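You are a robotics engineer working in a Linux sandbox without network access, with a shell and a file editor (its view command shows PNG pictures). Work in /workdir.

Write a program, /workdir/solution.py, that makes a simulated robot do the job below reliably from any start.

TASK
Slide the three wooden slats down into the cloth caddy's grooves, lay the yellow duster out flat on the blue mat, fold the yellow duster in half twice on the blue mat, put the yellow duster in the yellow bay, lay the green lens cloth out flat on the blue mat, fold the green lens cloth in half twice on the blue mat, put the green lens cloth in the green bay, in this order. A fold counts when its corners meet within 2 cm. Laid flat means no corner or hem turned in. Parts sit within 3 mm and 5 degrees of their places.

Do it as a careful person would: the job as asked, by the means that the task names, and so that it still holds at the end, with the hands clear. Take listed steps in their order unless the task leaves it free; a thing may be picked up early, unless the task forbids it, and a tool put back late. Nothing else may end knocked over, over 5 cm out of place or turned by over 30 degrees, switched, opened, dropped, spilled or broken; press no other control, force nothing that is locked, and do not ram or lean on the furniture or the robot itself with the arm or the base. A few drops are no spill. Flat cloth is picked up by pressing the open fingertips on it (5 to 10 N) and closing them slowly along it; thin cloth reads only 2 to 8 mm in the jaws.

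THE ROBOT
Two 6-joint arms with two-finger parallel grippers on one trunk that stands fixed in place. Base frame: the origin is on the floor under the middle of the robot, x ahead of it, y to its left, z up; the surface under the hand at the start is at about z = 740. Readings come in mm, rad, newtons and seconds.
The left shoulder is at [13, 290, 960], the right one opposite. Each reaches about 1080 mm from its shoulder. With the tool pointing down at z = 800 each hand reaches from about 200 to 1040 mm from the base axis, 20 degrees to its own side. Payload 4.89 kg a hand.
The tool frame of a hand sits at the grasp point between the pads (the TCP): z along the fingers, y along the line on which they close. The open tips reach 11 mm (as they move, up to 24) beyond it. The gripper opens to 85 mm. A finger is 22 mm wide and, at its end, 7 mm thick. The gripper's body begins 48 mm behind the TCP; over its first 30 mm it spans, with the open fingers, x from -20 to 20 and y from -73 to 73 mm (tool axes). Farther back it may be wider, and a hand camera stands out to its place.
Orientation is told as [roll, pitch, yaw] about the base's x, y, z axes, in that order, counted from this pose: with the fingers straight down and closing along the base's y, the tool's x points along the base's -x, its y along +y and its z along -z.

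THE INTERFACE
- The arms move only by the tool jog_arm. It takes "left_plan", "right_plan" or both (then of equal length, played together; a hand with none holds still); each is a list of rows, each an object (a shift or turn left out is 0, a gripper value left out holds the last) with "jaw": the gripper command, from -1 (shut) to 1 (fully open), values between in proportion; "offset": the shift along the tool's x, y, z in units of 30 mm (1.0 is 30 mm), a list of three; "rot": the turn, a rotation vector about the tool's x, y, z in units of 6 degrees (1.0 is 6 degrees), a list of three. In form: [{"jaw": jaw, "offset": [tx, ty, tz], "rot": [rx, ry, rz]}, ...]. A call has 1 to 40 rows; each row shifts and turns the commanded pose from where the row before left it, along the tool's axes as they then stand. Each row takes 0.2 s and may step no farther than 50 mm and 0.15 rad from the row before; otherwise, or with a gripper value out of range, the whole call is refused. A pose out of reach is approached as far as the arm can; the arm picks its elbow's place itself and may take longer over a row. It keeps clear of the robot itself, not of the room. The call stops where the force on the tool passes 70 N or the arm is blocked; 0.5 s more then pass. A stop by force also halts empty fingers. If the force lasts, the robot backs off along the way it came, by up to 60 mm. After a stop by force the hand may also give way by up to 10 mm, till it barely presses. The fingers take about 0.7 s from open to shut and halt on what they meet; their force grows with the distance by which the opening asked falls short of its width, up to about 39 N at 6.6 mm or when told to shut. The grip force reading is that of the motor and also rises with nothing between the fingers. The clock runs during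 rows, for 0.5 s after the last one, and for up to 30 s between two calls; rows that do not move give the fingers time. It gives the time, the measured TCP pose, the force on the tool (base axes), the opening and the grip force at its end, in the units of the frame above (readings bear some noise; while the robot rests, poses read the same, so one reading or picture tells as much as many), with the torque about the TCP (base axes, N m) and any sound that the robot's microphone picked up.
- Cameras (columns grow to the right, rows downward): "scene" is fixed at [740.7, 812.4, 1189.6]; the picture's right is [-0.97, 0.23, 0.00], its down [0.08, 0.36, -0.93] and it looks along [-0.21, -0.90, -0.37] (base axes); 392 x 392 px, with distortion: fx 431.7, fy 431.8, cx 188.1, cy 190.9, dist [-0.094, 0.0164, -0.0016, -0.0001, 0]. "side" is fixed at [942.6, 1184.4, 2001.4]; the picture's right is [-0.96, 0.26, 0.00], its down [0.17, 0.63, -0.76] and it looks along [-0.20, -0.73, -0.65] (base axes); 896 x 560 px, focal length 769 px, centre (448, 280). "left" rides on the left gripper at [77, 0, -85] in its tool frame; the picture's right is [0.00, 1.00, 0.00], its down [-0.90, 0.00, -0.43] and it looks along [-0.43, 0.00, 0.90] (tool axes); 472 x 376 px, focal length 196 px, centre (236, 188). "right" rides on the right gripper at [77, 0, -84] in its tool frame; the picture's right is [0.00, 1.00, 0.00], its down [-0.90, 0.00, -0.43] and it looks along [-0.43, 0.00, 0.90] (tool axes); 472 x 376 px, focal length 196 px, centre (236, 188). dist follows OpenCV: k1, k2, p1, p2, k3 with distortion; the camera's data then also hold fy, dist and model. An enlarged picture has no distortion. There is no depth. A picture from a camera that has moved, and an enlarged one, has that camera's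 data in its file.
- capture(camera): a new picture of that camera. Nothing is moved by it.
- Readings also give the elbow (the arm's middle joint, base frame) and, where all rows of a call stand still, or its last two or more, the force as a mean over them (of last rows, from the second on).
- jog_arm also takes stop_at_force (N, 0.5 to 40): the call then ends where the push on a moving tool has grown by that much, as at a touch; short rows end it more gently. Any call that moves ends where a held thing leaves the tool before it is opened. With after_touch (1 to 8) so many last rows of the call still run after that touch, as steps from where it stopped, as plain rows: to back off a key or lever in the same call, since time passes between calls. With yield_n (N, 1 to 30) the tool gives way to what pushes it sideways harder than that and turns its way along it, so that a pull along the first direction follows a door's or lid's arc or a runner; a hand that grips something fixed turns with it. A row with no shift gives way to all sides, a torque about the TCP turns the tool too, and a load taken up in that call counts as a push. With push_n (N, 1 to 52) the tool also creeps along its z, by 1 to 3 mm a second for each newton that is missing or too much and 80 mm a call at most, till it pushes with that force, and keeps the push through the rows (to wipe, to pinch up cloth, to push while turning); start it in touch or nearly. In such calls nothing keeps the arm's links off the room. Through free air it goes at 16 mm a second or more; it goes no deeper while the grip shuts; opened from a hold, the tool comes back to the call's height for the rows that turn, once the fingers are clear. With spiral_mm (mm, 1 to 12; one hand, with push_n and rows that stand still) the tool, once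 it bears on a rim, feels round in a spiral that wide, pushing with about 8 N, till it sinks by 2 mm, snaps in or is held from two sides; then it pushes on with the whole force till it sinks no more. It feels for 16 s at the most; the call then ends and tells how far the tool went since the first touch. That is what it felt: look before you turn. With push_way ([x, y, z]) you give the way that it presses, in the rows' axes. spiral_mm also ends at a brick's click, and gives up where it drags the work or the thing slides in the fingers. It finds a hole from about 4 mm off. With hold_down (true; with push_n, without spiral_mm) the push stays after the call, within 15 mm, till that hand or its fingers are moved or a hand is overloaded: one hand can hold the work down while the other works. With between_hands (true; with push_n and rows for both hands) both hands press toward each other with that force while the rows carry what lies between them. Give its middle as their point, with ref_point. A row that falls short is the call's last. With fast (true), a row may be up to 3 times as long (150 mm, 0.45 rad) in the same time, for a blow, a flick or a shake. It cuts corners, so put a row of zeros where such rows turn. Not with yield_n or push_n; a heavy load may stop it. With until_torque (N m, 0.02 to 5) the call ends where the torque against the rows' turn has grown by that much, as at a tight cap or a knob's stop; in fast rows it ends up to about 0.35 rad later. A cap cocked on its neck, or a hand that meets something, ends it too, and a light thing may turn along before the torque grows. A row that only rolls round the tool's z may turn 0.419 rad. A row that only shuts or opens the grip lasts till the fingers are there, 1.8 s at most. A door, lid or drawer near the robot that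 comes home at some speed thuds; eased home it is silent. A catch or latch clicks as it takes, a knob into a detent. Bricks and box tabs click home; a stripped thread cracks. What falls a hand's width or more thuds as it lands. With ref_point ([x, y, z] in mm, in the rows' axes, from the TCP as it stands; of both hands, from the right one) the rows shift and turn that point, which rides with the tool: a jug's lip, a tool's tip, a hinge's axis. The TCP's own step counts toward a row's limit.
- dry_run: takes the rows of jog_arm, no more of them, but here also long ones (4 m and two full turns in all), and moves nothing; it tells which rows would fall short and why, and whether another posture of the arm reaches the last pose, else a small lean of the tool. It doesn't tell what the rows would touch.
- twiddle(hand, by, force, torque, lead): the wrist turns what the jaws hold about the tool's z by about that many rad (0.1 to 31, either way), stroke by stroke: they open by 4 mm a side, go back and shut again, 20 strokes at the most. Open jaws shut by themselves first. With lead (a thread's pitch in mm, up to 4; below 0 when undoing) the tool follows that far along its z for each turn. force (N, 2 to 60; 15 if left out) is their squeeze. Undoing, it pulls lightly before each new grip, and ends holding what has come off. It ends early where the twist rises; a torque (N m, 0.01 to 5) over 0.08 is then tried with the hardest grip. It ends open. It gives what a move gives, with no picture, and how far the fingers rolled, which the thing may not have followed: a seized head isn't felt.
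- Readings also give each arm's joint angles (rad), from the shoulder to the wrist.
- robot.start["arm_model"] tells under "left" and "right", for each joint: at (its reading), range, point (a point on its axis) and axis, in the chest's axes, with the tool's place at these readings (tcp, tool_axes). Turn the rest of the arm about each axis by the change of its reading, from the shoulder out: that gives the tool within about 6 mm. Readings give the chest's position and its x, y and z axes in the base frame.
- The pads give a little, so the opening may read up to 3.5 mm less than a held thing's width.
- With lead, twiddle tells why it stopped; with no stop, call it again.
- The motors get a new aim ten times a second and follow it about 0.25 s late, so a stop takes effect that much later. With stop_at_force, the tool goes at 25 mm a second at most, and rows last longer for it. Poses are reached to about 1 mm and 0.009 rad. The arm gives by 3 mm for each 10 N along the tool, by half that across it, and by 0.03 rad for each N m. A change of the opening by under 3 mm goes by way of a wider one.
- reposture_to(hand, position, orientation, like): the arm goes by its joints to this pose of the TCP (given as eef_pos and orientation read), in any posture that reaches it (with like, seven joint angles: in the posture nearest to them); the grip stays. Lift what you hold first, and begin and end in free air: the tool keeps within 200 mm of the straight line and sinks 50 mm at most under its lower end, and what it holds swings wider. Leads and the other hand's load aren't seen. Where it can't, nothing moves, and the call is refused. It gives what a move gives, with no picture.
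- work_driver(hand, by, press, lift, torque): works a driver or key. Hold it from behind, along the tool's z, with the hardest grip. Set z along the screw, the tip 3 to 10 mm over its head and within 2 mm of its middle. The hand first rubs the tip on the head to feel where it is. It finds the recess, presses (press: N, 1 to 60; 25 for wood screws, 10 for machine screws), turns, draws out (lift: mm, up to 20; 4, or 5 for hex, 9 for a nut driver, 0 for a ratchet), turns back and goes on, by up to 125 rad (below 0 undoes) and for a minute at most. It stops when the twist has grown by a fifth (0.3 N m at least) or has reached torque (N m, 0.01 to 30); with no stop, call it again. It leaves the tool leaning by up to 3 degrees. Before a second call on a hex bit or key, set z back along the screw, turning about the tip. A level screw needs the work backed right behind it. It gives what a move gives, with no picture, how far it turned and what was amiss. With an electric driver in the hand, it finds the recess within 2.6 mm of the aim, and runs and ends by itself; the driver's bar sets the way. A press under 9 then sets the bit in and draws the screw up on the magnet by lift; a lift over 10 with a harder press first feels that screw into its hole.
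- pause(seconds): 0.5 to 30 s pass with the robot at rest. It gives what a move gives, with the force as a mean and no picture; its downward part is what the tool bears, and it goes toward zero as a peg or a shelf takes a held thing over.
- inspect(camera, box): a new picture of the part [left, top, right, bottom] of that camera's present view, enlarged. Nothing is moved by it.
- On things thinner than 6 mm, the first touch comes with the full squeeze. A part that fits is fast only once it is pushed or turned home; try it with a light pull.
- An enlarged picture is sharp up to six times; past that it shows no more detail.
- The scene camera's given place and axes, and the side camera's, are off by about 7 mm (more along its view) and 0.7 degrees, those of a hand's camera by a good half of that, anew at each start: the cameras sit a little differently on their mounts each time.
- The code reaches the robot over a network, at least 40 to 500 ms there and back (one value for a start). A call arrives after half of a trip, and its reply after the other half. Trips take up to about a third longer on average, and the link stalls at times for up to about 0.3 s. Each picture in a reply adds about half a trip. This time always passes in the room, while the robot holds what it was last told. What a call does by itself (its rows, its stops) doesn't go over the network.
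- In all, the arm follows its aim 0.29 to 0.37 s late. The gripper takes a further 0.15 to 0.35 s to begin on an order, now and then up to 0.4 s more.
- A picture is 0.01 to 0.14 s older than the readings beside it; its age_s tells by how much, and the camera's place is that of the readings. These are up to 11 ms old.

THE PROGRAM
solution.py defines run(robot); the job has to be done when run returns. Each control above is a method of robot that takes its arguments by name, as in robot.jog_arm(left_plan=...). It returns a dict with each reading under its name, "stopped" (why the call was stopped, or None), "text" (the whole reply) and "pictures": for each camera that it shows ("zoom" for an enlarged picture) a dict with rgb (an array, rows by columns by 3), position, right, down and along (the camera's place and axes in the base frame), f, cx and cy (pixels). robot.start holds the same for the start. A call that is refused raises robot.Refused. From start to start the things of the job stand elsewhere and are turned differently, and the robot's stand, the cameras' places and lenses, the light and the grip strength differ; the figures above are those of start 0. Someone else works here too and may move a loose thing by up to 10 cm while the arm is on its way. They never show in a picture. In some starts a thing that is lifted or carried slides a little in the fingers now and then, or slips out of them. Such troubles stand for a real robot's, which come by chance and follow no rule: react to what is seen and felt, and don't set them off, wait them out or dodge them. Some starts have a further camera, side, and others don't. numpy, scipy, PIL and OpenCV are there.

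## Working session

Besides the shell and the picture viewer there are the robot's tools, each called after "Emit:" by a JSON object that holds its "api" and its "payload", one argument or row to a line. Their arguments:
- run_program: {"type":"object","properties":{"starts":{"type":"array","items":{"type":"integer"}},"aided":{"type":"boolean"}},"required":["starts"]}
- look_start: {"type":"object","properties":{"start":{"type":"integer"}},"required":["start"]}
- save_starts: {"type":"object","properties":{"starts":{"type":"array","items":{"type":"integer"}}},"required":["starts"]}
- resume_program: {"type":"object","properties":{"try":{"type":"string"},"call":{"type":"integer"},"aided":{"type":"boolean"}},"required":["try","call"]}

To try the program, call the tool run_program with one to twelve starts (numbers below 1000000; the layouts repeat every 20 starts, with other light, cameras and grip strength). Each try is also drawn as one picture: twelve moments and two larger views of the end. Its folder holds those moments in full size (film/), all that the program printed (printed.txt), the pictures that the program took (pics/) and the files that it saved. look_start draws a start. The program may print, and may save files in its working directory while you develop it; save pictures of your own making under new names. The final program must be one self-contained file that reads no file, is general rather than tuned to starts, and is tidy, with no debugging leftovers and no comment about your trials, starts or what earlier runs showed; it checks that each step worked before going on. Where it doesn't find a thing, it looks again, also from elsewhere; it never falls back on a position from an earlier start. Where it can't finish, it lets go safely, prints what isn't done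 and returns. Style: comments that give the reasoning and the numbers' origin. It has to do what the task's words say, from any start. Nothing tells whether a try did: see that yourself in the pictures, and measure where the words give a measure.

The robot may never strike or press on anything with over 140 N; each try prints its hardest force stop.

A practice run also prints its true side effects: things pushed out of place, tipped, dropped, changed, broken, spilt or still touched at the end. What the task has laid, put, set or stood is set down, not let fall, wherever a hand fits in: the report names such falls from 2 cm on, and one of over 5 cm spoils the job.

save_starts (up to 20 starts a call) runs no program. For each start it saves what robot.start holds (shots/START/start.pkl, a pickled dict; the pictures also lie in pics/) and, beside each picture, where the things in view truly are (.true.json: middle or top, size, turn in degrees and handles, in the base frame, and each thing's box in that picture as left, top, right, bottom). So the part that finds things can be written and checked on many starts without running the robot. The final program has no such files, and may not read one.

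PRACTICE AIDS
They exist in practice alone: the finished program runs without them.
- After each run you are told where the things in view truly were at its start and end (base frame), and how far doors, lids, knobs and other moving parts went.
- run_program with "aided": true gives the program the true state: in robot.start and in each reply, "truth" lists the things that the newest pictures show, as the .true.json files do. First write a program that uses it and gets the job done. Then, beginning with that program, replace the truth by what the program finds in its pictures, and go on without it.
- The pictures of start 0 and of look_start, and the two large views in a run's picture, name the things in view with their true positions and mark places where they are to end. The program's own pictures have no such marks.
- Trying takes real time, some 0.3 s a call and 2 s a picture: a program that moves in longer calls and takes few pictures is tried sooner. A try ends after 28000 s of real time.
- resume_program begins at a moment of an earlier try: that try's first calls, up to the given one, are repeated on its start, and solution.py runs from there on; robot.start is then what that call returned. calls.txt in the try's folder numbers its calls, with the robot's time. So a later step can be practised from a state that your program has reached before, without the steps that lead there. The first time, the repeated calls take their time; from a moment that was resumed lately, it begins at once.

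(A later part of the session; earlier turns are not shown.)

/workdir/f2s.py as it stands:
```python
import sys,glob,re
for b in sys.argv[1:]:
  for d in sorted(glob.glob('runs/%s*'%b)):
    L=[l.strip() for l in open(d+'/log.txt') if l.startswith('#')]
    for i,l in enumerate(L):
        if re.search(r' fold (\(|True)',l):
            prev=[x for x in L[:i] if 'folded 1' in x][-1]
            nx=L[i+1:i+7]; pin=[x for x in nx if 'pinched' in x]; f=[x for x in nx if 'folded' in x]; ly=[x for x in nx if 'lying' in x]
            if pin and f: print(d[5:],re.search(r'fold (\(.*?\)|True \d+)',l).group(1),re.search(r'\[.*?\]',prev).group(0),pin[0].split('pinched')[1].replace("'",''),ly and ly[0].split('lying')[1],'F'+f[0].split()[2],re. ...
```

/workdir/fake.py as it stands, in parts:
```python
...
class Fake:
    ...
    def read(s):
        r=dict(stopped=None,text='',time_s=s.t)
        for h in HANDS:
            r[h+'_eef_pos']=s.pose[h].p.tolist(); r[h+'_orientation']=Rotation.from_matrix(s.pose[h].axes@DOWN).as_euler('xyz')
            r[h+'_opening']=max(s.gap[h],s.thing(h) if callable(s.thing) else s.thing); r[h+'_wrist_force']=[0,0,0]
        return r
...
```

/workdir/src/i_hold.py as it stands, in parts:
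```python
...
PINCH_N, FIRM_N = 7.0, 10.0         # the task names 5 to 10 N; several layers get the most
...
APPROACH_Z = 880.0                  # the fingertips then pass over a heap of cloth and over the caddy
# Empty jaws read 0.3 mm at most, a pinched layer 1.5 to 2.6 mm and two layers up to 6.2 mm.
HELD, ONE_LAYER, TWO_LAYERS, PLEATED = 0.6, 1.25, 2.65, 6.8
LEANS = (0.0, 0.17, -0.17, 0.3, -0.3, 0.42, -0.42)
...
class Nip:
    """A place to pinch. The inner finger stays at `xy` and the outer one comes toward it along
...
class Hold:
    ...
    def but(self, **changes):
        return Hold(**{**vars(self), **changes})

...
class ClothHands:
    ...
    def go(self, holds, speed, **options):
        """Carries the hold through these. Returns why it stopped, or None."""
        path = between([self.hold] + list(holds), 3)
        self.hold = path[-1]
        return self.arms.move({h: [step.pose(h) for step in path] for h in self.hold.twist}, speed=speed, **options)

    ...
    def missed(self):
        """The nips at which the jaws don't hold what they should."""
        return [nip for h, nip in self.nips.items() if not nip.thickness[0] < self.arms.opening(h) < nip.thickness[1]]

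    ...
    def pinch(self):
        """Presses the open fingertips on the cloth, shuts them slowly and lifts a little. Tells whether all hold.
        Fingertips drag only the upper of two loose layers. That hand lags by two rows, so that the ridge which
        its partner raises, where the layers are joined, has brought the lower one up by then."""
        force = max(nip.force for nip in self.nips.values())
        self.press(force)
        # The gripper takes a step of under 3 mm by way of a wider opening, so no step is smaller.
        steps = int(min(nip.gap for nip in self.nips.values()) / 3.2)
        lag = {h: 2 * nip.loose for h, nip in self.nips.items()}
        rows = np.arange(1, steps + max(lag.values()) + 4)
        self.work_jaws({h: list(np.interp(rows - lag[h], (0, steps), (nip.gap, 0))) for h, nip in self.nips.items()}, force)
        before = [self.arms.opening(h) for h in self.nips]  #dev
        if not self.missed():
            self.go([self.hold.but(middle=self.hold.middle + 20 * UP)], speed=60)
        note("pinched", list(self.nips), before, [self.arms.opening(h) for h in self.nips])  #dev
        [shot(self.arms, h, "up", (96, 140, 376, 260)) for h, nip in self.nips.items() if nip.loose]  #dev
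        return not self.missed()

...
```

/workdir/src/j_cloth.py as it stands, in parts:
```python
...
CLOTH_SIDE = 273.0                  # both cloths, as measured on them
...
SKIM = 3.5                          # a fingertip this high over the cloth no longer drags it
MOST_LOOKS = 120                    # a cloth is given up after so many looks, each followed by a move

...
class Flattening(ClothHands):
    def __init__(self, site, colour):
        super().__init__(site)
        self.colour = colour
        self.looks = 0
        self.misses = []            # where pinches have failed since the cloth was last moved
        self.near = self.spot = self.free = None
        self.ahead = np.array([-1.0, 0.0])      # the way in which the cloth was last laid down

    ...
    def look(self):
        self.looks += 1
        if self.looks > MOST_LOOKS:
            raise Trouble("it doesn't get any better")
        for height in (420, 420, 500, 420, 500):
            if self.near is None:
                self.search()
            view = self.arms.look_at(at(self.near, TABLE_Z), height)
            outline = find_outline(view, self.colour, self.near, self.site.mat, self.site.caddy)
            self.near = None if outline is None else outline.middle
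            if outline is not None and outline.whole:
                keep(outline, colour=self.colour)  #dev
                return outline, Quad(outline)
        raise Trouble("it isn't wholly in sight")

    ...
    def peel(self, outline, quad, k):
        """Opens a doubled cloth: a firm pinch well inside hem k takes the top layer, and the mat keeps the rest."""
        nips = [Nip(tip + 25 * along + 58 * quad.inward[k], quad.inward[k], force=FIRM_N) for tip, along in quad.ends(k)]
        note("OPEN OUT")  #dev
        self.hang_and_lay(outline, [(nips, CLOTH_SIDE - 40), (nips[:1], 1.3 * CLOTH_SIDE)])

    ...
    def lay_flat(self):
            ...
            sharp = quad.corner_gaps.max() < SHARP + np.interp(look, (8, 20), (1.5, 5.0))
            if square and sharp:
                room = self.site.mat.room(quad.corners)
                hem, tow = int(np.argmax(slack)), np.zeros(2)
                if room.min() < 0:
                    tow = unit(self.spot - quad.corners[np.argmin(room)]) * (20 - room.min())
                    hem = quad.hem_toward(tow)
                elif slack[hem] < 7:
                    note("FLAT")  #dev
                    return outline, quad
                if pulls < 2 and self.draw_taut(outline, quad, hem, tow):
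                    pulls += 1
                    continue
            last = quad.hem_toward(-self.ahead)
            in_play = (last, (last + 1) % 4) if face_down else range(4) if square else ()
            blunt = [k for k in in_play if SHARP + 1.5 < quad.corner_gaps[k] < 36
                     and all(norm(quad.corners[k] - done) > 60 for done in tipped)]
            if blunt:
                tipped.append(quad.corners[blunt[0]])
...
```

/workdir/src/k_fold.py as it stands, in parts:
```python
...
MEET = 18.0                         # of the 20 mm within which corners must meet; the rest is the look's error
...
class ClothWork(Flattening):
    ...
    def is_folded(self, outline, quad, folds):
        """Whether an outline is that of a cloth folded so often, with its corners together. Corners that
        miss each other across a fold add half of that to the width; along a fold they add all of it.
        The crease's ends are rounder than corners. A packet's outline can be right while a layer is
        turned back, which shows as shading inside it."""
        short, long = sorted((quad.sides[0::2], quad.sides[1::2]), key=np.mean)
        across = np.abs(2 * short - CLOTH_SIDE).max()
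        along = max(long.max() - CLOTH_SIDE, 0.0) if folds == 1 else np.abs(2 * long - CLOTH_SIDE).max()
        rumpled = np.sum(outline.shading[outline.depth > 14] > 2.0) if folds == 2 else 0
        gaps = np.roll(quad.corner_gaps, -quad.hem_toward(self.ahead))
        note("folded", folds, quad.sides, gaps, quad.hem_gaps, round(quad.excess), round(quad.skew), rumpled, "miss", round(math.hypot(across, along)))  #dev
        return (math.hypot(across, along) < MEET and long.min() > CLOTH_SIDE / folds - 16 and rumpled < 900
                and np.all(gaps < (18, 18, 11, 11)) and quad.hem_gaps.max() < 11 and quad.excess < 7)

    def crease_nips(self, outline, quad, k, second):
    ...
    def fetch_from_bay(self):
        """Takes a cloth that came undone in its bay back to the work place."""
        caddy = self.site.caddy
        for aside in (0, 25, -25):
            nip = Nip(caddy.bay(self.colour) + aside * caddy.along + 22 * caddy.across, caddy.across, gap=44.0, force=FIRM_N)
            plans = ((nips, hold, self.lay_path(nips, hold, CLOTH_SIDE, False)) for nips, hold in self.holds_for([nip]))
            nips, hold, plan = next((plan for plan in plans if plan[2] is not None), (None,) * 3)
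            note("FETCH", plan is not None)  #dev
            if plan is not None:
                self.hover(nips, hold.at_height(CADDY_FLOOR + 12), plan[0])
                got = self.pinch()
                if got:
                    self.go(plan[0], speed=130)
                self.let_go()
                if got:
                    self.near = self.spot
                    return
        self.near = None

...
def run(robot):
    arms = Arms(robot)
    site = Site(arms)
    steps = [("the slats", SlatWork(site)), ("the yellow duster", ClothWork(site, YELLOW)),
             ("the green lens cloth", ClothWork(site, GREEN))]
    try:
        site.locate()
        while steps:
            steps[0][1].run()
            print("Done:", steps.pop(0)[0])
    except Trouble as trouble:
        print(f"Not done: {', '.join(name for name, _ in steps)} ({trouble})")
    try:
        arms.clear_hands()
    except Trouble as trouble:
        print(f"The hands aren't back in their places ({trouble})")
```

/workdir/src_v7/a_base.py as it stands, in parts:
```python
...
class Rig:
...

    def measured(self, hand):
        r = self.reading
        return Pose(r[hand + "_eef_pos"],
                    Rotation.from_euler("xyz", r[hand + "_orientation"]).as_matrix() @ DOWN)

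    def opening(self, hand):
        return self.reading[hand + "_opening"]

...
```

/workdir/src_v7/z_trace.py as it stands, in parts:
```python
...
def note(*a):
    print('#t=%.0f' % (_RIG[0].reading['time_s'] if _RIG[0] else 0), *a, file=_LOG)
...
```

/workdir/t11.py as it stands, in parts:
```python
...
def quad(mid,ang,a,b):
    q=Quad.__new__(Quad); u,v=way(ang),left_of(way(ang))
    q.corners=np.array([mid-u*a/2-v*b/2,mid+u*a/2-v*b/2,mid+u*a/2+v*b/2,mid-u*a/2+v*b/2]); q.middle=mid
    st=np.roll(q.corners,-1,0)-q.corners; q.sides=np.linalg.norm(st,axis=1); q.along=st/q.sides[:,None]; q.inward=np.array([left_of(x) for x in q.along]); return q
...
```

```bash
cd /workdir; python3 f2s.py 037 | cut -c1-150; nproc; ls -la --time-style=full-iso runs/038_start60 | head -20; for d in runs/038*; do echo $d $(tail -1 $d/calls.txt | cut -c1-60) $(stat -c %y $d/calls.txt | cut -c12-19) $(ls -lt --time-style=full-iso $d/pics | sed -n 2p | awk '{print $7}' | cut -c1-8) $(ls -ltr --time-style=full-iso $d/pics | sed -n 2p | awk '{print $7}'| cut -c1-8); done
```

```text
037_start42 True 38 [137.8 270.6 129.5 278.7]  [right, left] [2.1, 1.8] [2.1, 1.8] [] F1 [131.  273.8 139.3 279.2] 13
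037_start42 True 38 [131.  273.8 139.3 279.2]  [right, left] [3.3, 2.4] [3.3, 2.4] [] F2 [133.7 140.1 145.7 132. ] 21
037_start42 True 38 [134.8 278.6 137.6 274.5]  [right, left] [3.8, 3.2] [3.8, 3.2] [] F2 [137.5 137.1 146.  140.4] 20
037_start42 True 38 [130.3 273.4 138.4 272.2]  [right, left] [4.0, 4.7] [4.0, 4.4] [] F2 [137.8 139.2 137.8 139.2] 6
037_start43 True 38 [136.4 278.  136.3 275.3]  [right, left] [6.1, 3.6] [4.9, 3.6] [] F2 [137.  140.2 137.  138.8] 7
037_start43 True 38 [138.1 280.9 135.3 275.4]  [right, left] [4.5, 3.7] [2.6, 3.7] [] F1 [137.1 273.4 134.4 274.8] 5
037_start43 True 38 [137.1 273.4 134.4 274.8]  [right, left] [6.2, 3.4] [4.0, 3.4] [] F2 [150.  138.5 139.  135.6] 27
037_start45 True 38 [135.7 273.7 135.7 276.4]  [right, left] [5.9, 5.4] [5.9, 5.4] [] F2 [138.4 137.  139.8 138.4] 8
037_start45 True 38 [137.9 279.4 135.2 275.3]  [right, left] [4.5, 3.8] [3.8, 3.8] [] F2 [137.1 142.4 139.8 139.7] 14
037_start47 True 38 [136.4 274.8 136.4 273.5]  [right, left] [3.8, 4.5] [3.8, 4.0] [] F2 [137.9 139.4 135.1 140.7] 9
037_start47 True 38 [133.6 280.2 136.2 273.6]  [right, left] [2.3, 5.5] [2.3, 5.5] [] F1 [134.7 276.2 134.7 274.8] 5
037_start47 True 38 [134.7 276.2 134.7 274.8]  [right, left] [4.9, 4.6] [4.6, 3.6] [] F2 [144.9 137.6 140.8 137.7] 17
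037_start49 True 38 [136.3 273.  136.3 274.4]  [right, left] [2.6, 3.2] [2.6, 3.2] [] F1 [136.4 266.2 136.6 275.8] 3
037_start49 True 38 [136.4 266.2 136.6 275.8]  [right, left] [9.7, 4.0] [9.7, 4.0] [] F2 [163.4 161.1 142.6 133.5] 73
037_start49 True 38 [133.6 273.8 136.3 273.8]  [right, left] [4.1, 4.0] [4.1, 4.0] [] F2 [139.9 138.9 137.2 137.5] 8
037_start49 True 38 [137.6 271.7 134.9 278.5]  [right, left] [4.5, 4.4] [2.5, 4.4] [] F1 [133.4 268.9 136.1 274.2] 6
037_start49 True 38 [133.4 268.9 136.1 274.2]  [right, left] [5.5, 4.9] [2.5, 4.0] [] F1 [137.5 266.2 134.3 275.8] 5
037_start49 True 38 [137.5 266.2 134.3 275.8]  [right, left] [10.2, 5.2] [10.2, 5.2] [] F2 [125.2 226.4 226.4 131.9] 254
037_start49 True 38 [134.5 277.5 137.2 276.2]  [right, left] [2.8, 4.2] [2.8, 4.2] [] F1 [135.4 274.3 137.9 270.3] 3
037_start50 True 38 [136.2 276.1 136.2 273.3]  [right, left] [2.9, 4.3] [2.4, 4.3] [] F1 [136.6 266.4 133.8 274.5] 6
037_start50 True 38 [136.6 266.4 133.8 274.5]  [right, left] [3.8, 5.9] [3.8, 5.9] [] F2 [139.2 136.7 139.2 138.1] 6
037_start50 True 38 [135.9 276.  135.9 274.6]  [right, left] [3.7, 3.4] [3.7, 3.4] [] F2 [137.5 141.  137.4 138.2] 9
037_start53 True 38 [137.1 274.5 137.  280. ]  [right, left] [2.8, 3.9] [2.8, 3.9] [] F1 [137.4 278.9 137.4 278.9] 6
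037_start53 True 38 [137.4 278.9 137.4 278.9]  [right, left] [3.6, 2.8] [2.5, 2.8] [] F1 [138.9 272.5 136.1 275.3] 5
037_start53 True 38 [138.9 272.5 136.1 275.3]  [right, left] [7.6, 3.6] [7.1, 3.6] [] F2 [147.1 147.4 140.3 136. ] 30
037_start53 True 38 [139.  271.9 136.3 276. ]  [right, left] [4.0, 3.5] [4.0, 3.5] [] F2 [137.6 139.9 136.2 139.9] 7
037_start53 True 38 [137.6 279.9 137.6 274.4]  [right, left] [5.0, 3.3] [4.1, 3.3] [] F2 [139.  139.4 139.  139.4] 8
037_start54 True 38 [135.6 277.5 138.3 277.5]  [right, left] [5.3, 5.0] [5.3, 5.0] [] F2 [140.1 139.9 141.5 139.9] 12
037_start54 True 38 [137.3 278.5 137.2 271.7]  [right, left] [3.3, 4.2] [2.6, 4.2] [] F1 [134.  266.4 136.8 275.9] 6
037_start54 True 38 [134.  266.4 136.8 275.9]  [right, left] [4.0, 4.5] [4.0, 4.5] [] F2 [144.3 140.8 141.5 136.5] 18
037_start56 True 38 [135.3 278.  138.2 272.5]  [right, left] [4.9, 4.3] [4.9, 4.3] [] F2 [137.7 141.6 139.  138.8] 11
037_start56 True 38 [134.3 275.  137.1 274.9]  [right, left] [2.4, 3.6] [2.4, 3.6] [] F1 [134.2 273.6 136.9 274.9] 5
037_start56 True 38 [134.2 273.6 136.9 274.9]  [right, left] [4.4, 4.2] [2.4, 4.2] [] F1 [136.3 270.2 136.2 275.7] 3
037_start58 True 38 [136.8 274.8 134.  276.1]  [right, left] [2.8, 2.3] [2.8, 2.3] [] F1 [132.5 274.5 146.1 279.3] 20
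037_start58 True 38 [136.  278.8 135.9 273.3]  [right, left] [4.5, 2.2] [4.5, 2.2] [] F2 [137.7 141.1 150.3 135.2] 29
037_start58 True 38 [138.  279.1 135.2 273.7]  [right, left] [2.7, 4.4] [2.7, 4.4] [] F1 [136.2 274.8 136.2 274.8] 2
037_start58 True 38 [136.2 274.8 136.2 274.8]  [right, left] [4.1, 5.1] [4.1, 5.1] [] F2 [137.6 142.3 138.9 139.6] 13
037_start59 True 38 [136.5 277.1 136.5 275.7]  [right, left] [2.6, 5.6] [2.6, 5.6] [] F1 [137.4 273.  134.7 272.9] 4
037_start59 True 38 [137.4 273.  134.7 272.9]  [right, left] [2.3, 3.6] [2.3, 3.6] [] F1 [138.1 277.2 135.  267.5] 5
037_start59 True 38 [138.1 277.2 135.  267.5]  [right, left] [3.7, 3.3] [3.3, 3.3] [] F2 [136.9 139.4 139.8 136.6] 9
037_start59 True 38 [134.3 277.  137.1 275.6]  [right, left] [4.4, 5.2] [2.6, 4.3] [] F1 [133.5 267.9 136.  274.6] 6
037_start59 True 38 [133.5 267.9 136.  274.6]  [right, left] [2.2, 5.0] [2.2, 5.0] [] F1 [132.3 267.3 137.4 275.1] 9
037_start59 True 38 [132.3 267.3 137.4 275.1]  [right, left] [4.2, 3.4] [4.2, 3.4] [] F2 [144.  149.5 143.1 133.7] 30
2
total 14396
drwxr-xr-x   4 agent agent    4096 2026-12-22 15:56:52.911408215 +0000 .
drwxr-xr-x 187 agent agent    4096 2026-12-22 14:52:25.087266849 +0000 ..
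-rw-r--r--   1 agent agent   14064 1970-01-01 00:00:00.000000000 +0000 calls.txt
drwxr-xr-x   2 agent agent    4096 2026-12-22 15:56:52.835408212 +0000 film
-rw-r--r--   1 agent agent  857162 1970-01-01 00:00:00.000000000 +0000 film.png
-rw-r--r--   1 agent agent   97384 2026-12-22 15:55:48.695961742 +0000 log.txt
-rw-r--r--   1 agent agent  140057 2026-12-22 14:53:45.467269787 +0000 o01.png
-rw-r--r--   1 agent agent  143655 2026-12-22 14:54:46.031272001 +0000 o02.png
-rw-r--r--   1 agent agent  145357 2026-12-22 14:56:15.567275273 +0000 o03.png
-rw-r--r--   1 agent agent  151888 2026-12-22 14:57:40.883278391 +0000 o04.png
-rw-r--r--   1 agent agent  141409 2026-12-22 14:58:46.223280779 +0000 o05.png
-rw-r--r--   1 agent agent  234809 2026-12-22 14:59:28.099282310 +0000 o06_up.png
-rw-r--r--   1 agent agent  119011 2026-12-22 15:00:34.277179137 +0000 o07.png
-rw-r--r--   1 agent agent  195997 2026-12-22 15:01:06.695285913 +0000 o08_grip.png
-rw-r--r--   1 agent agent  197151 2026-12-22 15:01:33.043286876 +0000 o09_carry.png
-rw-r--r--   1 agent agent  196688 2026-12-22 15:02:08.855288185 +0000 o10_laid.png
-rw-r--r--   1 agent agent 2130414 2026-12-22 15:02:27.083375743 +0000 o11.pkl
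-rw-r--r--   1 agent agent  223349 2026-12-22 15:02:27.079288851 +0000 o11_bay.png
-rw-r--r--   1 agent agent  191708 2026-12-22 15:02:39.035289288 +0000 o12.png
runs/038_start60 701 1461.5 s jog_arm 00:00:00 00:00:00 00:00:00
runs/038_start61 616 1309.5 s jog_arm 00:00:00 00:00:00 00:00:00
runs/038_start63 724 1501.7 s jog_arm 00:00:00 00:00:00 00:00:00
runs/038_start64 671 1502.0 s jog_arm 00:00:00 00:00:00 00:00:00
runs/038_start66 759 1500.9 s jog_arm 00:00:00 00:00:00 00:00:00
runs/038_start68 685 1504.5 s jog_arm 00:00:00 00:00:00 00:00:00
runs/038_start69 424 804.0 s jog_arm 00:00:00 00:00:00 00:00:00
runs/038_start71 625 1383.1 s jog_arm 00:00:00 00:00:00 00:00:00
runs/038_start72 754 1503.0 s jog_arm 00:00:00 00:00:00 00:00:00
runs/038_start75 658 1503.0 s jog_arm 00:00:00 00:00:00 00:00:00
runs/038_start77 409 883.0 s jog_arm 00:00:00 00:00:00 00:00:00
runs/038_start78 661 1500.6 s jog_arm 00:00:00 00:00:00 00:00:00
```

```bash
cd /workdir; cp -r src src_v8; python3 - <<'E'
import re
def sub(f,a,b):
    s=open(f).read(); assert s.count(a)==1,(f,a,s.count(a)); open(f,'w').write(s.replace(a,b))
sub('src/i_hold.py',"""# Empty jaws read 0.3 mm at most, a pinched layer 1.5 to 2.6 mm and two layers up to 6.2 mm.
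HELD, ONE_LAYER, TWO_LAYERS, PLEATED = 0.6, 1.25, 2.65, 6.8""","""# Empty jaws read 0.3 mm at most, a pinched layer 1.5 to 2.8 mm, and more layers up to 6.2 mm unless pleated.
HELD, ONE_LAYER, TWO_LAYERS, PLEATED = 0.6, 1.25, 2.85, 6.8""")
sub('src/i_hold.py',"""        if not self.missed():
            self.go([self.hold.but(middle""","""        # A grip that reads too thick may still settle as it is lifted.
        if all(self.arms.opening(h) > nip.thickness[0] for h, nip in self.nips.items()):
            self.go([self.hold.but(middle""")
sub('src/j_cloth.py','''a firm pinch well inside hem k takes the top layer, and the mat keeps the rest."""
        nips = [Nip(tip + 25 * along + 58 * quad.inward[k], quad.inward[k], force=FIRM_N) for''','''a pinch well inside hem k takes the top layer, and the mat keeps the rest."""
        nips = [Nip(tip + 25 * along + 58 * quad.inward[k], quad.inward[k]) for''')
sub('src/j_cloth.py',"MOST_LOOKS = 120                    # a cloth is given up after so many looks, each followed by a move",
 "GIVE_UP_S = 7000.0                  # on the robot's clock; some three times what the whole job takes as a rule")
sub('src/j_cloth.py',"        self.looks = 0\n","")
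sub('src/j_cloth.py',"""        self.looks += 1
        if self.looks > MOST_LOOKS:
""","""        if self.arms.reading["time_s"] > GIVE_UP_S:
""")
sub('src/j_cloth.py',"""                    note("FLAT")  #dev
""","""                    note("FLAT")  #dev
                    self.arms.report(f"flat, with sides of {quad.sides.min():.0f} to {quad.sides.max():.0f} mm")
""")
sub('src/a_base.py',"""    def measured(self, hand):
""","""    def report(self, text):
        print(f"{self.reading['time_s']:5.0f} s: {text}")

    def measured(self, hand):
""")
sub('src/k_fold.py',"""        return (math.hypot(across, along) < MEET and long.min() > CLOTH_SIDE / folds - 16 and rumpled < 900
                and np.all(gaps < (18, 18, 11, 11)) and quad.hem_gaps.max() < 11 and quad.excess < 7)
""","""        apart = math.hypot(across, along)
        neat = (long.min() > CLOTH_SIDE / folds - 16 and rumpled < 900 and np.all(gaps < (18, 18, 11, 11))
                and quad.hem_gaps.max() < 11 and quad.excess < 7)
        self.arms.report(f"fold {folds} " + (f"has its corners {apart:.0f} mm apart" if neat else "isn't neat"))
        return neat and apart < MEET
""")
sub('src/k_fold.py',"""force=FIRM_N)
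        length = (quad""","""force=FIRM_N)
        nip.thickness = (ONE_LAYER, PLEATED)
        length = (quad""")
sub('src/k_fold.py','''back to the work place."""
        caddy = self.site.caddy
''','''back to the work place."""
        self.arms.report("it doesn't lie folded in its bay")
        caddy = self.site.caddy
''')
sub('src/k_fold.py','''print("Done:", steps.pop(0)[0])''','''arms.report("done with " + steps.pop(0)[0])''')
E
grep -n "looks\|MOST_LOOKS" src/[a-kz]_*.py | grep -v '"""\|#' ; grep -n "time_s" fake.py src/z_trace.py; ./mk.sh exp24; for n in 0 13; do timeout 250 python3 fake.py $n 2>&1 | tail -4; done; grep -n "self.reading = " src/*.py
```

```text
fake.py:20:        r=dict(stopped=None,text='',time_s=s.t)
src/z_trace.py:12:    if r['time_s'] > CAP[0]: raise TimeoutError('time cap')
src/z_trace.py:13:    s = '   t=%.1f w=%.0f ' % (r['time_s'], _time.time() - _T0)
src/z_trace.py:17:    extra = [l[:260] for l in r['text'].split('\n') if not (l.startswith(('left_', 'right_', 'time_s', 'chest', 'stops so')) or 'joints allow' in l)]
src/z_trace.py:22:    print('#t=%.0f' % (_RIG[0].reading['time_s'] if _RIG[0] else 0), *a, file=_LOG)
src/z_trace.py:32:    cv2.putText(im, 't=%.0f (%.0f,%.0f)' % (_RIG[0].reading['time_s'], *o.middle), (3, 395), cv2.FONT_HERSHEY_SIMPLEX, 0.5, (255, 255, 255), 1, cv2.LINE_AA)
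unused globals ['GO_ON', 'start_number']
unknown attrs ['hand']
unused attrs ['above', 'apply', 'loss', 'misfit', 'mix', 'nips_at', 'offer', 'outlines', 'placed', 'start_number', 'wood_within']
2397 lines; longest 192
  File "/workdir/fake.py", line 88, in cloth_test
    print(n,colour,'ok t=%.0f looks %d'%(r.t,w.looks),round(r.worst),round(r.spare))
                                             ^^^^^^^
AttributeError: 'ClothWork' object has no attribute 'looks'. Did you mean: 'look'?
  File "/workdir/fake.py", line 88, in cloth_test
    print(n,colour,'ok t=%.0f looks %d'%(r.t,w.looks),round(r.worst),round(r.spare))
                                             ^^^^^^^
AttributeError: 'ClothWork' object has no attribute 'looks'. Did you mean: 'look'?
src/a_base.py:116:        self.reading = robot.start
src/a_base.py:165:            self.reading = self.call("jog_arm", **plans, **options)
src/d_arms.py:117:                self.reading = self.call("reposture_to", hand=hand, position=routes[hand][-1].p.tolist(),
```

```bash
cd /workdir; sed -i 's/,w.looks)/,0)/' fake.py; grep -hE "^#t=[0-9]+ (outline|folded|FLAT|OPEN|tip out|draw taut|TROUBLE|NO |IN BAY|FETCH|LOST)" runs/038_start66/log.txt | cut -c1-150
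```

```text
#t=139 outline up 0.353 [174.1 175.8 192.2 191.2] [22.3 26.7  0.8 53.8] [17.8 21.9 43.7 46.3] 3 19
#t=179 outline up 0.753 [266.  217.7 257.4 217.2] [ 9.4 13.3 12.2  0.7] [10.8 10.8  3.8  9.1] 9 5
#t=219 outline up 0.957 [270.7 265.2 273.4 267.9] [15.   5.   5.  27.2] [ 8.8  3.  16.1 15.3] 8 1
#t=219 tip out 0 15 1.7 {'left': 0.0}
#t=240 outline up 0.993 [272.5 270.  272.5 275.5] [12.1  2.5  5.6 15.4] [ 6.7  1.4  2.9 11.9] 6 1
#t=240 tip out 3 15 1.4 {'left': 0.0}
#t=261 outline up 1.001 [271.8 270.4 274.5 275.8] [12.6  1.8  6.7  4.6] [7.2 1.3 3.7 3.4] 7 2
#t=287 outline down 0.844 [274.3 225.  274.2 230.5] [1.2 0.3 1.  6.9] [2.1 3.1 3.  1.2] 4 1
#t=312 outline down 0.845 [227.1 270.8 227.1 277.6] [1.3 3.5 2.9 1.2] [1.8 2.  1.7 1.3] 3 1
#t=346 outline up 1.005 [276.1 268.9 270.7 274.3] [1.8 2.6 3.8 7.3] [1.9 1.8 1.9 1.1] 2 2
#t=346 FLAT
#t=375 folded 1 [135.5 275.7 135.5 279.8] [0.4 3.4 2.7 4.3] [1.5 2.7 1.3 1.2] 1 2 0 miss 7
#t=401 folded 1 [134.  270.9 136.8 276.3] [3.7 1.5 3.2 3.2] [1.6 1.6 1.3 1.6] 2 2 0 miss 6
#t=428 folded 1 [136.3 273.9 136.3 276.6] [3.1 3.1 5.4 1.9] [1.3 1.7 1.5 1.6] 1 2 0 miss 4
#t=454 folded 1 [133.7 273.5 136.6 277.6] [3.4 4.3 4.5 2.1] [1.1 2.  1.3 2.6] 2 2 0 miss 7
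#t=481 OPEN OUT
#t=517 outline up 0.536 [233.5 285.5 130.4 269.5] [74.2  2.6  6.8 25.5] [67.4  7.9 17.8 58.4] 11 31
#t=562 outline up 0.697 [235.2 269.3 278.6 236.7] [85.1  5.4  3.9 29.4] [79.1  1.8 17.1 75.2] 5 20
#t=599 outline up 0.975 [267.5 272.1 270.1 269.5] [ 2.1 10.9  3.2 20.6] [3.8 5.  8.6 8. ] 5 2
#t=599 tip out 1 11 0.7 {'left': 0.0}
#t=616 outline up 0.973 [272.  264.4 272.3 272.5] [ 2.2 15.2  2.8 22.7] [ 7.3  3.9 10.1  9.8] 5 3
#t=616 tip out 3 23 1.4 {'left': 0.0}
#t=638 outline up 0.983 [268.8 267.8 274.5 273.4] [ 0.8 14.8  2.2 22.2] [ 5.8  4.6 11.1 10.7] 5 3
#t=668 outline down 0.819 [274.8 222.8 272.5 225.6] [19.5  3.5  9.2  2.6] [8.9 2.4 9.7 9.4] 2 1
#t=668 tip out 0 20 6.7 {'left': 0.0}
#t=688 outline down 0.831 [276.3 222.3 274.  227.8] [5.9 3.4 7.6 3.8] [1.7 2.5 8.7 1.6] 2 1
#t=722 outline up 0.95 [267.7 265.8 278.2 254.7] [10.7  1.5 13.   2.3] [ 9.6  5.2  9.  11.8] 10 3
#t=747 outline down 0.771 [272.2 215.7 265.8 210.3] [9.  0.4 3.3 4.8] [4.1 2.  1.6 4.8] 3 2
#t=781 outline up 0.994 [265.7 272.8 273.9 272.8] [9.2 1.3 3.4 3.6] [2.7 4.  1.7 6.3] 4 1
#t=781 tip out 0 9 1.4 {'left': 0.0}
#t=798 outline up 1.0 [271.7 271.2 271.7 276.6] [16.9  0.9  2.6  1.5] [ 6.8  3.   2.1 10.1] 3 1
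#t=823 outline down 0.844 [272.9 224.3 277.7 235.5] [ 1.4  0.9 15.7  3.7] [ 2.3  3.8 13.5  1.8] 3 3
#t=857 outline up 0.997 [270.6 276.5 275.6 265.7] [ 4.   5.8 10.9  3.2] [1.8 1.9 7.  4. ] 3 4
#t=857 tip out 2 11 1.3 {'left': 0.0}
#t=874 outline up 1.003 [268.6 276.8 279.2 266.2] [5.3 4.2 4.4 3. ] [1.5 2.1 2.  3.4] 3 4
#t=874 FLAT
#t=902 folded 1 [137.5 280.4 132.  276.5] [3.8 1.  5.2 6.1] [1.  3.4 3.2 5. ] 5 3 0 miss 12
#t=929 draw taut 3 (0.0, 0.0)
#t=945 folded 1 [133.  275.8 146.7 278.1] [1.  1.3 2.2 8.2] [1.1 1.3 6.1 2.3] 2 4 0 miss 21
#t=945 OPEN OUT
#t=980 outline up 0.25 [ 81.7 253.1 102.3 325. ] [64.4  3.8  5.5 60.9] [62.5  8.2 56.4 45. ] 10 28
#t=1014 outline up 0.407 [125.7 327.  165.8 222.9] [10.9 68.9 34.2  2.3] [61.4 62.9 26.6  7.2] 5 25
#t=1056 outline up 0.469 [230.8 247.2 161.  286.2] [142.5  21.7   3.3  32.6] [130.3  15.1  31.3 128.8] 2 22
#t=1097 outline up 0.534 [211.  270.5 245.4 133.6] [27.5  4.3  5.2 38.9] [25.7  8.5 29.1 32.6] 13 38
#t=1097 OPEN OUT
#t=1138 outline up 0.91 [247.  258.4 291.7 267.4] [ 0.3 14.1  3.7 39.8] [ 4.9 11.8 26.5 30.8] 2 7
#t=1167 outline down 0.764 [210.3 265.1 226.2 271.3] [ 8.9  1.4 28.9  2.9] [ 2.1 21.3 19.8  6.8] 2 4
#t=1167 tip out 2 29 3.8 {'left': 0.0}
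#t=1188 outline down 0.775 [208.4 269.7 227.3 273.6] [ 9.3  1.4 27.   3.2] [ 1.5 20.3 16.3  7.9] 2 4
#t=1222 outline up 0.991 [275.  271.3 272.2 271.3] [ 2.5 20.8  2.1 15.5] [ 8.3 11.2  9.4  9.3] 2 1
#t=1222 tip out 1 21 7.6 {'left': 0.0}
#t=1240 outline up 0.997 [275.1 269.9 272.4 272.7] [ 2.4  3.7  1.4 16.7] [ 1.9  1.9 10.8 10.2] 3 1
#t=1240 tip out 3 17 3.6 {'left': 0.0}
#t=1261 outline up 1.002 [274.6 270.8 274.7 273.6] [ 1.6  4.1  1.4 17.4] [ 2.   1.9 11.  11.4] 3 1
#t=1290 outline down 0.84 [231.7 273.2 226.2 275.4] [ 2.4  3.7 16.9  5.9] [1.3 9.8 8.2 4.4] 5 1
#t=1290 tip out 2 17 4.6 {'left': 0.0}
#t=1313 outline down 0.852 [235.  274.2 226.8 274.2] [2.9 4.  6.2 5.1] [1.3 2.1 4.2 4.1] 5 1
#t=1351 outline up 0.992 [270.7 273.9 267.9 276.6] [10.4  2.7 24.1  0.3] [ 2.8  9.5 15.3  4.7] 5 1
#t=1351 tip out 0 10 1.5 {'left': 0.0}
#t=1368 outline up 0.993 [270.3 273.4 270.3 276.1] [ 6.   2.5 24.2  1.7] [ 1.2  9.3 15.2  1.8] 4 1
#t=1368 tip out 2 24 2.3 {'left': 0.0}
#t=1390 outline up 1.0 [270.6 274.3 273.4 274.3] [ 4.9  2.3 24.4  1.2] [ 1.2  9.2 15.1  1.3] 4 1
#t=1420 outline down 0.818 [227.5 274.8 219.3 272.4] [9.2 5.7 0.6 2.2] [3.4 4.6 1.5 8.3] 4 2
#t=1420 tip out 0 9 9.9 {'left': 0.0}
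#t=1436 outline down 0.822 [225.8 272.9 220.4 275.1] [3.6 4.5 0.7 2.6] [4.3 3.5 1.4 3. ] 5 2
#t=1471 outline up 0.99 [271.  274.7 271.  269.3] [11.7  1.6  4.   0.8] [9.6 2.2 1.2 6.2] 2 1
#t=1471 tip out 0 12 3.1 {'left': 0.0}
#t=1487 outline up 0.998 [271.7 274.9 271.6 272.2] [11.4  1.2  3.8  1.1] [8.9 2.  1.5 6.2] 2 1
```

```bash
cd /workdir; for s in 68 75 63; do echo == $s; grep -hE "^#t=[0-9]+ (outline|folded|FLAT|OPEN|tip out|TROUBLE|NO |IN BAY|FETCH|LOST)" runs/038_start$s/log.txt | awk '/IN BAY/{f=1} f' | sed -E 's/\.[0-9]( |\])/\1/g; s/ +/ /g' | cut -c1-110; done
```

```text
== 68
#t=336 IN BAY -8 1.01 0 [139. 136. 132. 138.] [6. 1. 1. 2.] [1. 2. 2. 4.] 2 TRUE d[135 135 136 139 191 194] z[
#t=348 outline up 0.272 [132 244 133 225] [10 59 45 29. ] [52 52. 39 36] 3 23
#t=386 outline up 0.434 [321 185 370 87] [ 5 2 110 42] [ 16 100 93 37] 4 23
#t=426 outline up 0.377 [165 300 178. 179. ] [33 15 1 38] [29 49 29 35. ] 15 27
#t=466 outline up 0.379 [174 302. 170 178] [26 15. 1 29] [29 49 21 26] 15 22
#t=505 outline up 0.359 [176. 278 170. 173] [14 13 3 38] [21 55 30 35] 14 24
#t=538 outline up 0.332 [189 374 73 345] [ 1 167 17 7] [156. 151. 15 13] 17 45
#t=582 outline up 0.455 [231 294 127 366] [ 2 127 43 5] [119 110 39 5] 5 45
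#t=625 outline up 0.833 [249 249 278 243. ] [ 2 5 4 56] [ 8 8 43. 46. ] 10 6
#t=666 outline up 0.777 [245 251. 231 241] [ 0 2 14. 24] [ 2 12 10 21] 12 3
#t=702 outline down 0.77 [224 274 194 268] [1 0 1 0] [4 3 2 2] 4 7
#t=740 outline up 0.989 [266 271 272 271] [0 2 0 2] [3 2 2. 1] 2 2
#t=740 FLAT
#t=771 folded 1 [134 278 136 273] [0 0 2 1] [1 1 1 3] 4 2 0 miss 8
#t=801 folded 1 [134 275 136 274] [0 0 1 2] [1 2 2. 1] 2 1 0 miss 5
#t=837 folded 2 [147 138 138 135] [1. 2. 3 2] [2 1 1 1. ] 3 3 0 miss 22
#t=837 OPEN OUT
#t=879 outline up 0.544 [277 204. 203 154] [ 8 9 26 2. ] [ 5 20 20 14. ] 14 19
#t=924 outline up 0.962 [263 268 271 271] [ 0 4 29 3. ] [ 2 16 17 2. ] 2 2
#t=924 tip out 2 29 0 {'left': 0.0}
#t=951 outline up 0.969 [262 274 273 266. ] [ 1 4 29 1] [ 2. 16 17 3] 4 3
#t=982 outline down 0.749 [273 196 267 218] [24 1 1. 8] [14 3 6 16] 4 4
#t=982 tip out 0 24 8 {'left': 0.0}
#t=1006 outline down 0.791 [214 273. 217 273] [1 2 3 4] [2 6. 2 1] 3 1
#t=1044 outline up 0.986 [269 273 272 270] [8 4 5 5. ] [11 2 2 1] 1 1
#t=1044 tip out 0 8 2 {'left': 0.0}
#t=1064 outline up 0.992 [271. 272 271. 270] [0 5 3 4] [3 2 2 2. ] 2 1
#t=1064 FLAT
#t=1096 folded 1 [136 274 116 278] [4. 2 3. 5. ] [ 2 3 2 15] 16 3 0 miss 40
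#t=1096 OPEN OUT
#t=1134 outline up 0.578 [153 274 244. 297] [ 22 7 1 127] [ 17 6 113 115] 6 22
#t=1172 outline up 0.958 [271. 274 254 271. ] [ 2. 9 2. 17] [2 5 6 7] 3 4
#t=1172 tip out 1 10 0 {'left': 0.0}
#t=1191 outline up 0.967 [276 275 251 269] [ 3 7 1 14] [3 3 4 5] 4 5
#t=1191 tip out 3 15 1 {'left': 0.0}
#t=1215 outline up 0.99 [271. 272 268 272] [ 2. 5 1 12] [2 2. 3. 3] 2 1
#t=1244 outline down 0.802 [218. 276 223 272] [12 1 13 3] [ 2 2 5 12] 3 2
#t=1244 tip out 2 13 1 {'left': 0.0}
#t=1268 outline down 0.807 [217 275 225 271] [11 1 5 3] [ 2 2 2 11] 3 3
#t=1305 outline up 0.968 [277 266 266 261] [3 2 5. 8. ] [ 2. 2 4 10] 6 2
#t=1323 outline up 0.978 [262 270. 270 275] [ 3 4 12 2] [ 2 6 11 2] 6 2
#t=1323 tip out 2 12 2 {'left': 0.0}
#t=1346 outline up 0.984 [271 265 274 270] [ 2 2 5. 14] [ 1 2 5 10] 5 2
#t=1378 outline down 0.811 [227. 270 221 270] [13 3 10 4] [2 7 2. 2. ] 2 2
#t=1378 tip out 0 13 0 {'left': 0.0}
#t=1398 outline down 0.828 [234 269. 221 273] [14 2 9 4. ] [2 6 3. 1] 3 3
#t=1436 outline up 0.959 [256 271 277 269] [20 3 14. 1. ] [ 9 7 2 11] 2 4
#t=1436 tip out 0 21 6 {'left': 0.0}
#t=1459 outline up 0.979 [266 269 271 272. ] [13. 3 11 1] [8 6 2 2] 3 2
#t=1459 tip out 2 12 4 {'left': 0.0}
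#t=1484 outline up 0.991 [266 276. 277 265] [9 4 8. 0. ] [7. 2 2 1] 3 2
== 75
#t=601 IN BAY -3 1 0 [132. 136. 140. 132.] [4. 1. 6. 3.] [1. 2. 4. 3.] 3 TRUE d[132 132 135 144 191 193] z[ 7 
#t=613 outline up 0.272 [130 242 134 226] [10 58 46 29] [50 50 39 35] 3 23
#t=652 outline up 0.449 [308 153 308 162] [59 3 44 49. ] [54 40. 43 51] 2 18
#t=701 outline up 0.342 [109 320 181 337] [ 12 12 4 143. ] [ 12 40 133 126] 5 35
#t=749 outline up 0.341 [115 311 181 331] [ 11 12 6 143] [ 11 41 133 127. ] 5 34
#t=772 outline up 0.347 [118 313 176 328] [ 12 16 6 137] [ 13 41 127 121] 5 33
#t=806 outline up 0.406 [ 48 400. 216 334. ] [ 0 9 166 9] [ 8 144 154 25] 30 39
#t=843 outline up 0.304 [ 67 354 145 278] [ 3 21 77 26. ] [17 56 72 28] 4 34
#t=882 outline up 0.316 [301 165 341 99] [ 1 97 28 71] [93 87 51 68. ] 3 37
#t=925 outline up 0.321 [316 72 247. 107] [ 8. 2 20 5] [30 18. 11 15] 34 27
#t=925 OPEN OUT
#t=951 outline up 0.338 [318 70 248 121] [ 3. 1 27 5] [28 25 16 9] 31 29
#t=984 outline up 0.283 [108 249 128 273] [ 0 72 27 1] [67 60 23 23] 7 23
#t=1023 outline up 0.35 [171 144 294 192] [39 7 1 13] [29 9 55 37. ] 11 37
#t=1066 outline up 0.383 [216 123 326 184. ] [39 23 5 15. ] [27 21 41 36] 4 39
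#t=1104 outline up 0.391 [221 132 335 182] [50 24 6 15. ] [38 26 38 48] 4 36
#t=1146 outline up 0.402 [381 103 335 218] [172 27 6 7] [152 26 25 161] 4 40
#t=1189 outline up 0.421 [460 77 317 265] [209 57 1 6] [183 53 23 196. ] 4 41
#t=1228 outline up 0.458 [431 107 346 227] [183 72. 2 4] [162 67 17. 170] 3 32
#t=1270 outline up 0.427 [423 124. 288 246] [185 81 2 14] [166 78 23 170] 13 37
#t=1305 outline up 0.41 [334 52 276 162] [17 0 29 18] [25 27. 22 10] 34 30
#t=1305 OPEN OUT
#t=1346 outline up 0.497 [106. 329 303 487] [ 79 2 29 229] [ 73 22 212 204] 3 40
#t=1388 outline up 0.959 [270 273 267 265] [24. 4. 22 1] [13. 15 8 13] 3 2
#t=1388 tip out 0 24 9 {'left': 0.0}
#t=1413 outline up 0.947 [269 271 266 271] [29. 5 20 0] [16 14 8 23] 3 1
#t=1413 tip out 2 20 13 {'left': 0.0}
#t=1440 outline up 0.979 [272 273 269 268. ] [22 3 11 1] [10 4 3 12] 4 2
#t=1473 outline down 0.727 [199 271 210. 265] [ 4 4 20 1. ] [ 2. 9 13 8] 7 6
#t=1473 tip out 2 21 2 {'left': 0.0}
#t=1498 outline down 0.744 [208 278 219 250] [15 1 29 1] [ 2 17 20 18] 16 6
== 63
#t=535 IN BAY -9 1.01 48 [130. 141. 144. 132.] [1. 2. 5. 8.] [1. 1. 4. 6.] 7 TRUE d[130 135 137 141 191 193] z
#t=545 outline up 0.271 [132 245 131 226] [ 9 64 43 27] [57 55 37 35. ] 5 23
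#t=563 outline up 0.284 [131 245 142 217] [ 8 56 54 23] [49 48 48 35] 4 23
#t=597 outline up 0.365 [153 348 81 296] [54 5 1. 53] [50 2 49 45] 15 24
#t=626 outline up 0.425 [409 106 256 273] [212 1 34. 3] [188 29 27 200] 27 41
#t=669 outline up 0.866 [238 281 274 229] [ 3 28 8 4] [22 13. 4 12] 28 13
#t=706 outline up 0.95 [267 274 248 271] [19 2 1 2] [7 4 2 6] 6 5
#t=742 outline down 0.744 [216 270 213 261] [ 4 3 28 9] [10 18 21. 6] 8 3
#t=742 tip out 2 29 3 {'left': 0.0}
#t=763 outline down 0.775 [224. 268 213 270] [ 1 2. 27 10] [ 2 19 19 3] 5 2
#t=799 outline up 0.99 [270 274 275 266] [ 4 8 15 4] [2 7 4 2] 2 3
#t=799 tip out 1 8 1 {'left': 0.0}
#t=816 outline up 0.991 [271 274 274. 266] [ 3 4 14 4] [2 6 5 2] 2 3
#t=816 tip out 2 15 3 {'left': 0.0}
#t=838 outline up 1.001 [270. 276 275 265] [3 4 4 3] [2 2 1 2] 2 3
#t=838 FLAT
#t=867 folded 1 [136 280 136. 275] [0 0 5 3] [1 1 1 2] 2 2 0 miss 8
#t=898 folded 1 [134 274 134 275] [1 1 4 4] [1 3 2 1] 2 1 0 miss 4
#t=925 folded 1 [135 277 135 274] [0 2 5 5] [2 2 1 1] 3 1 0 miss 5
#t=959 folded 2 [148 141. 139 136] [1 1 7 4] [6. 1 3 1] 2 3 4 miss 26
#t=959 OPEN OUT
#t=997 outline up 0.491 [256 139. 269 142] [15. 1 6 0] [ 1 4 1 12] 5 10
#t=1036 outline up 0.932 [259 263 273. 266] [ 5. 13 4 15] [ 6 17 2 6] 8 2
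#t=1036 tip out 1 13 1 {'right': 0.0}
#t=1060 outline up 0.952 [266 273 268 265] [ 3 27. 3 12] [11 23 2 2] 8 2
#t=1060 tip out 3 13 1 {'left': 0.0}
#t=1083 outline up 0.966 [266. 270 271 270] [ 3 24 3 10] [ 9 22 2 1] 6 1
#t=1113 outline down 0.789 [271. 212 269 220] [1. 5 3 0] [4 5. 1 2. ] 5 3
#t=1147 outline up 0.982 [276 274 262 266] [7 3 9 2] [4 2 1 4] 9 3
#t=1174 outline down 0.789 [217 272 214 270. ] [ 5 2 7 12] [2 6 2 2] 5 1
#t=1174 tip out 3 12 0 {'left': 0.0}
#t=1196 outline down 0.79 [218 272 215 270] [ 5 1 8 11] [3 7 2 3. ] 5 1
#t=1230 outline up 0.989 [269. 275 271 267. ] [10 2 3 2] [2. 1 4 1] 2 2
#t=1230 tip out 0 11 1 {'left': 0.0}
#t=1252 outline up 0.992 [270. 272 272 270. ] [10 1 1 4] [1 1 2 2] 3 1
#t=1282 outline down 0.786 [220 268 209 273] [3 8 3 7] [1 2 4 1] 5 2
#t=1282 tip out 1 9 1 {'left': 0.0}
#t=1299 outline down 0.788 [220 269. 209 273] [3 3 3 7] [1 2 4 1] 5 2
#t=1333 outline up 0.993 [271 270 271 273] [7 0 1 3. ] [5 2 1 4] 2 1
#t=1333 FLAT
#t=1362 folded 1 [140. 276 145 273] [12. 5 7. 4] [3 1 5 8] 2 2 0 miss 18
#t=1362 OPEN OUT
#t=1398 outline up 0.468 [278 124 276 121] [8 7 4 4] [ 4 1 12 2] 16 1
#t=1432 outline up 0.458 [140 258 112 272] [15 7 2 8] [ 7 19 3 7] 25 11
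#t=1432 OPEN OUT
#t=1468 outline up 0.415 [148 254 84 285. ] [11 12 1 0] [ 7 13 2 16] 21 21
```

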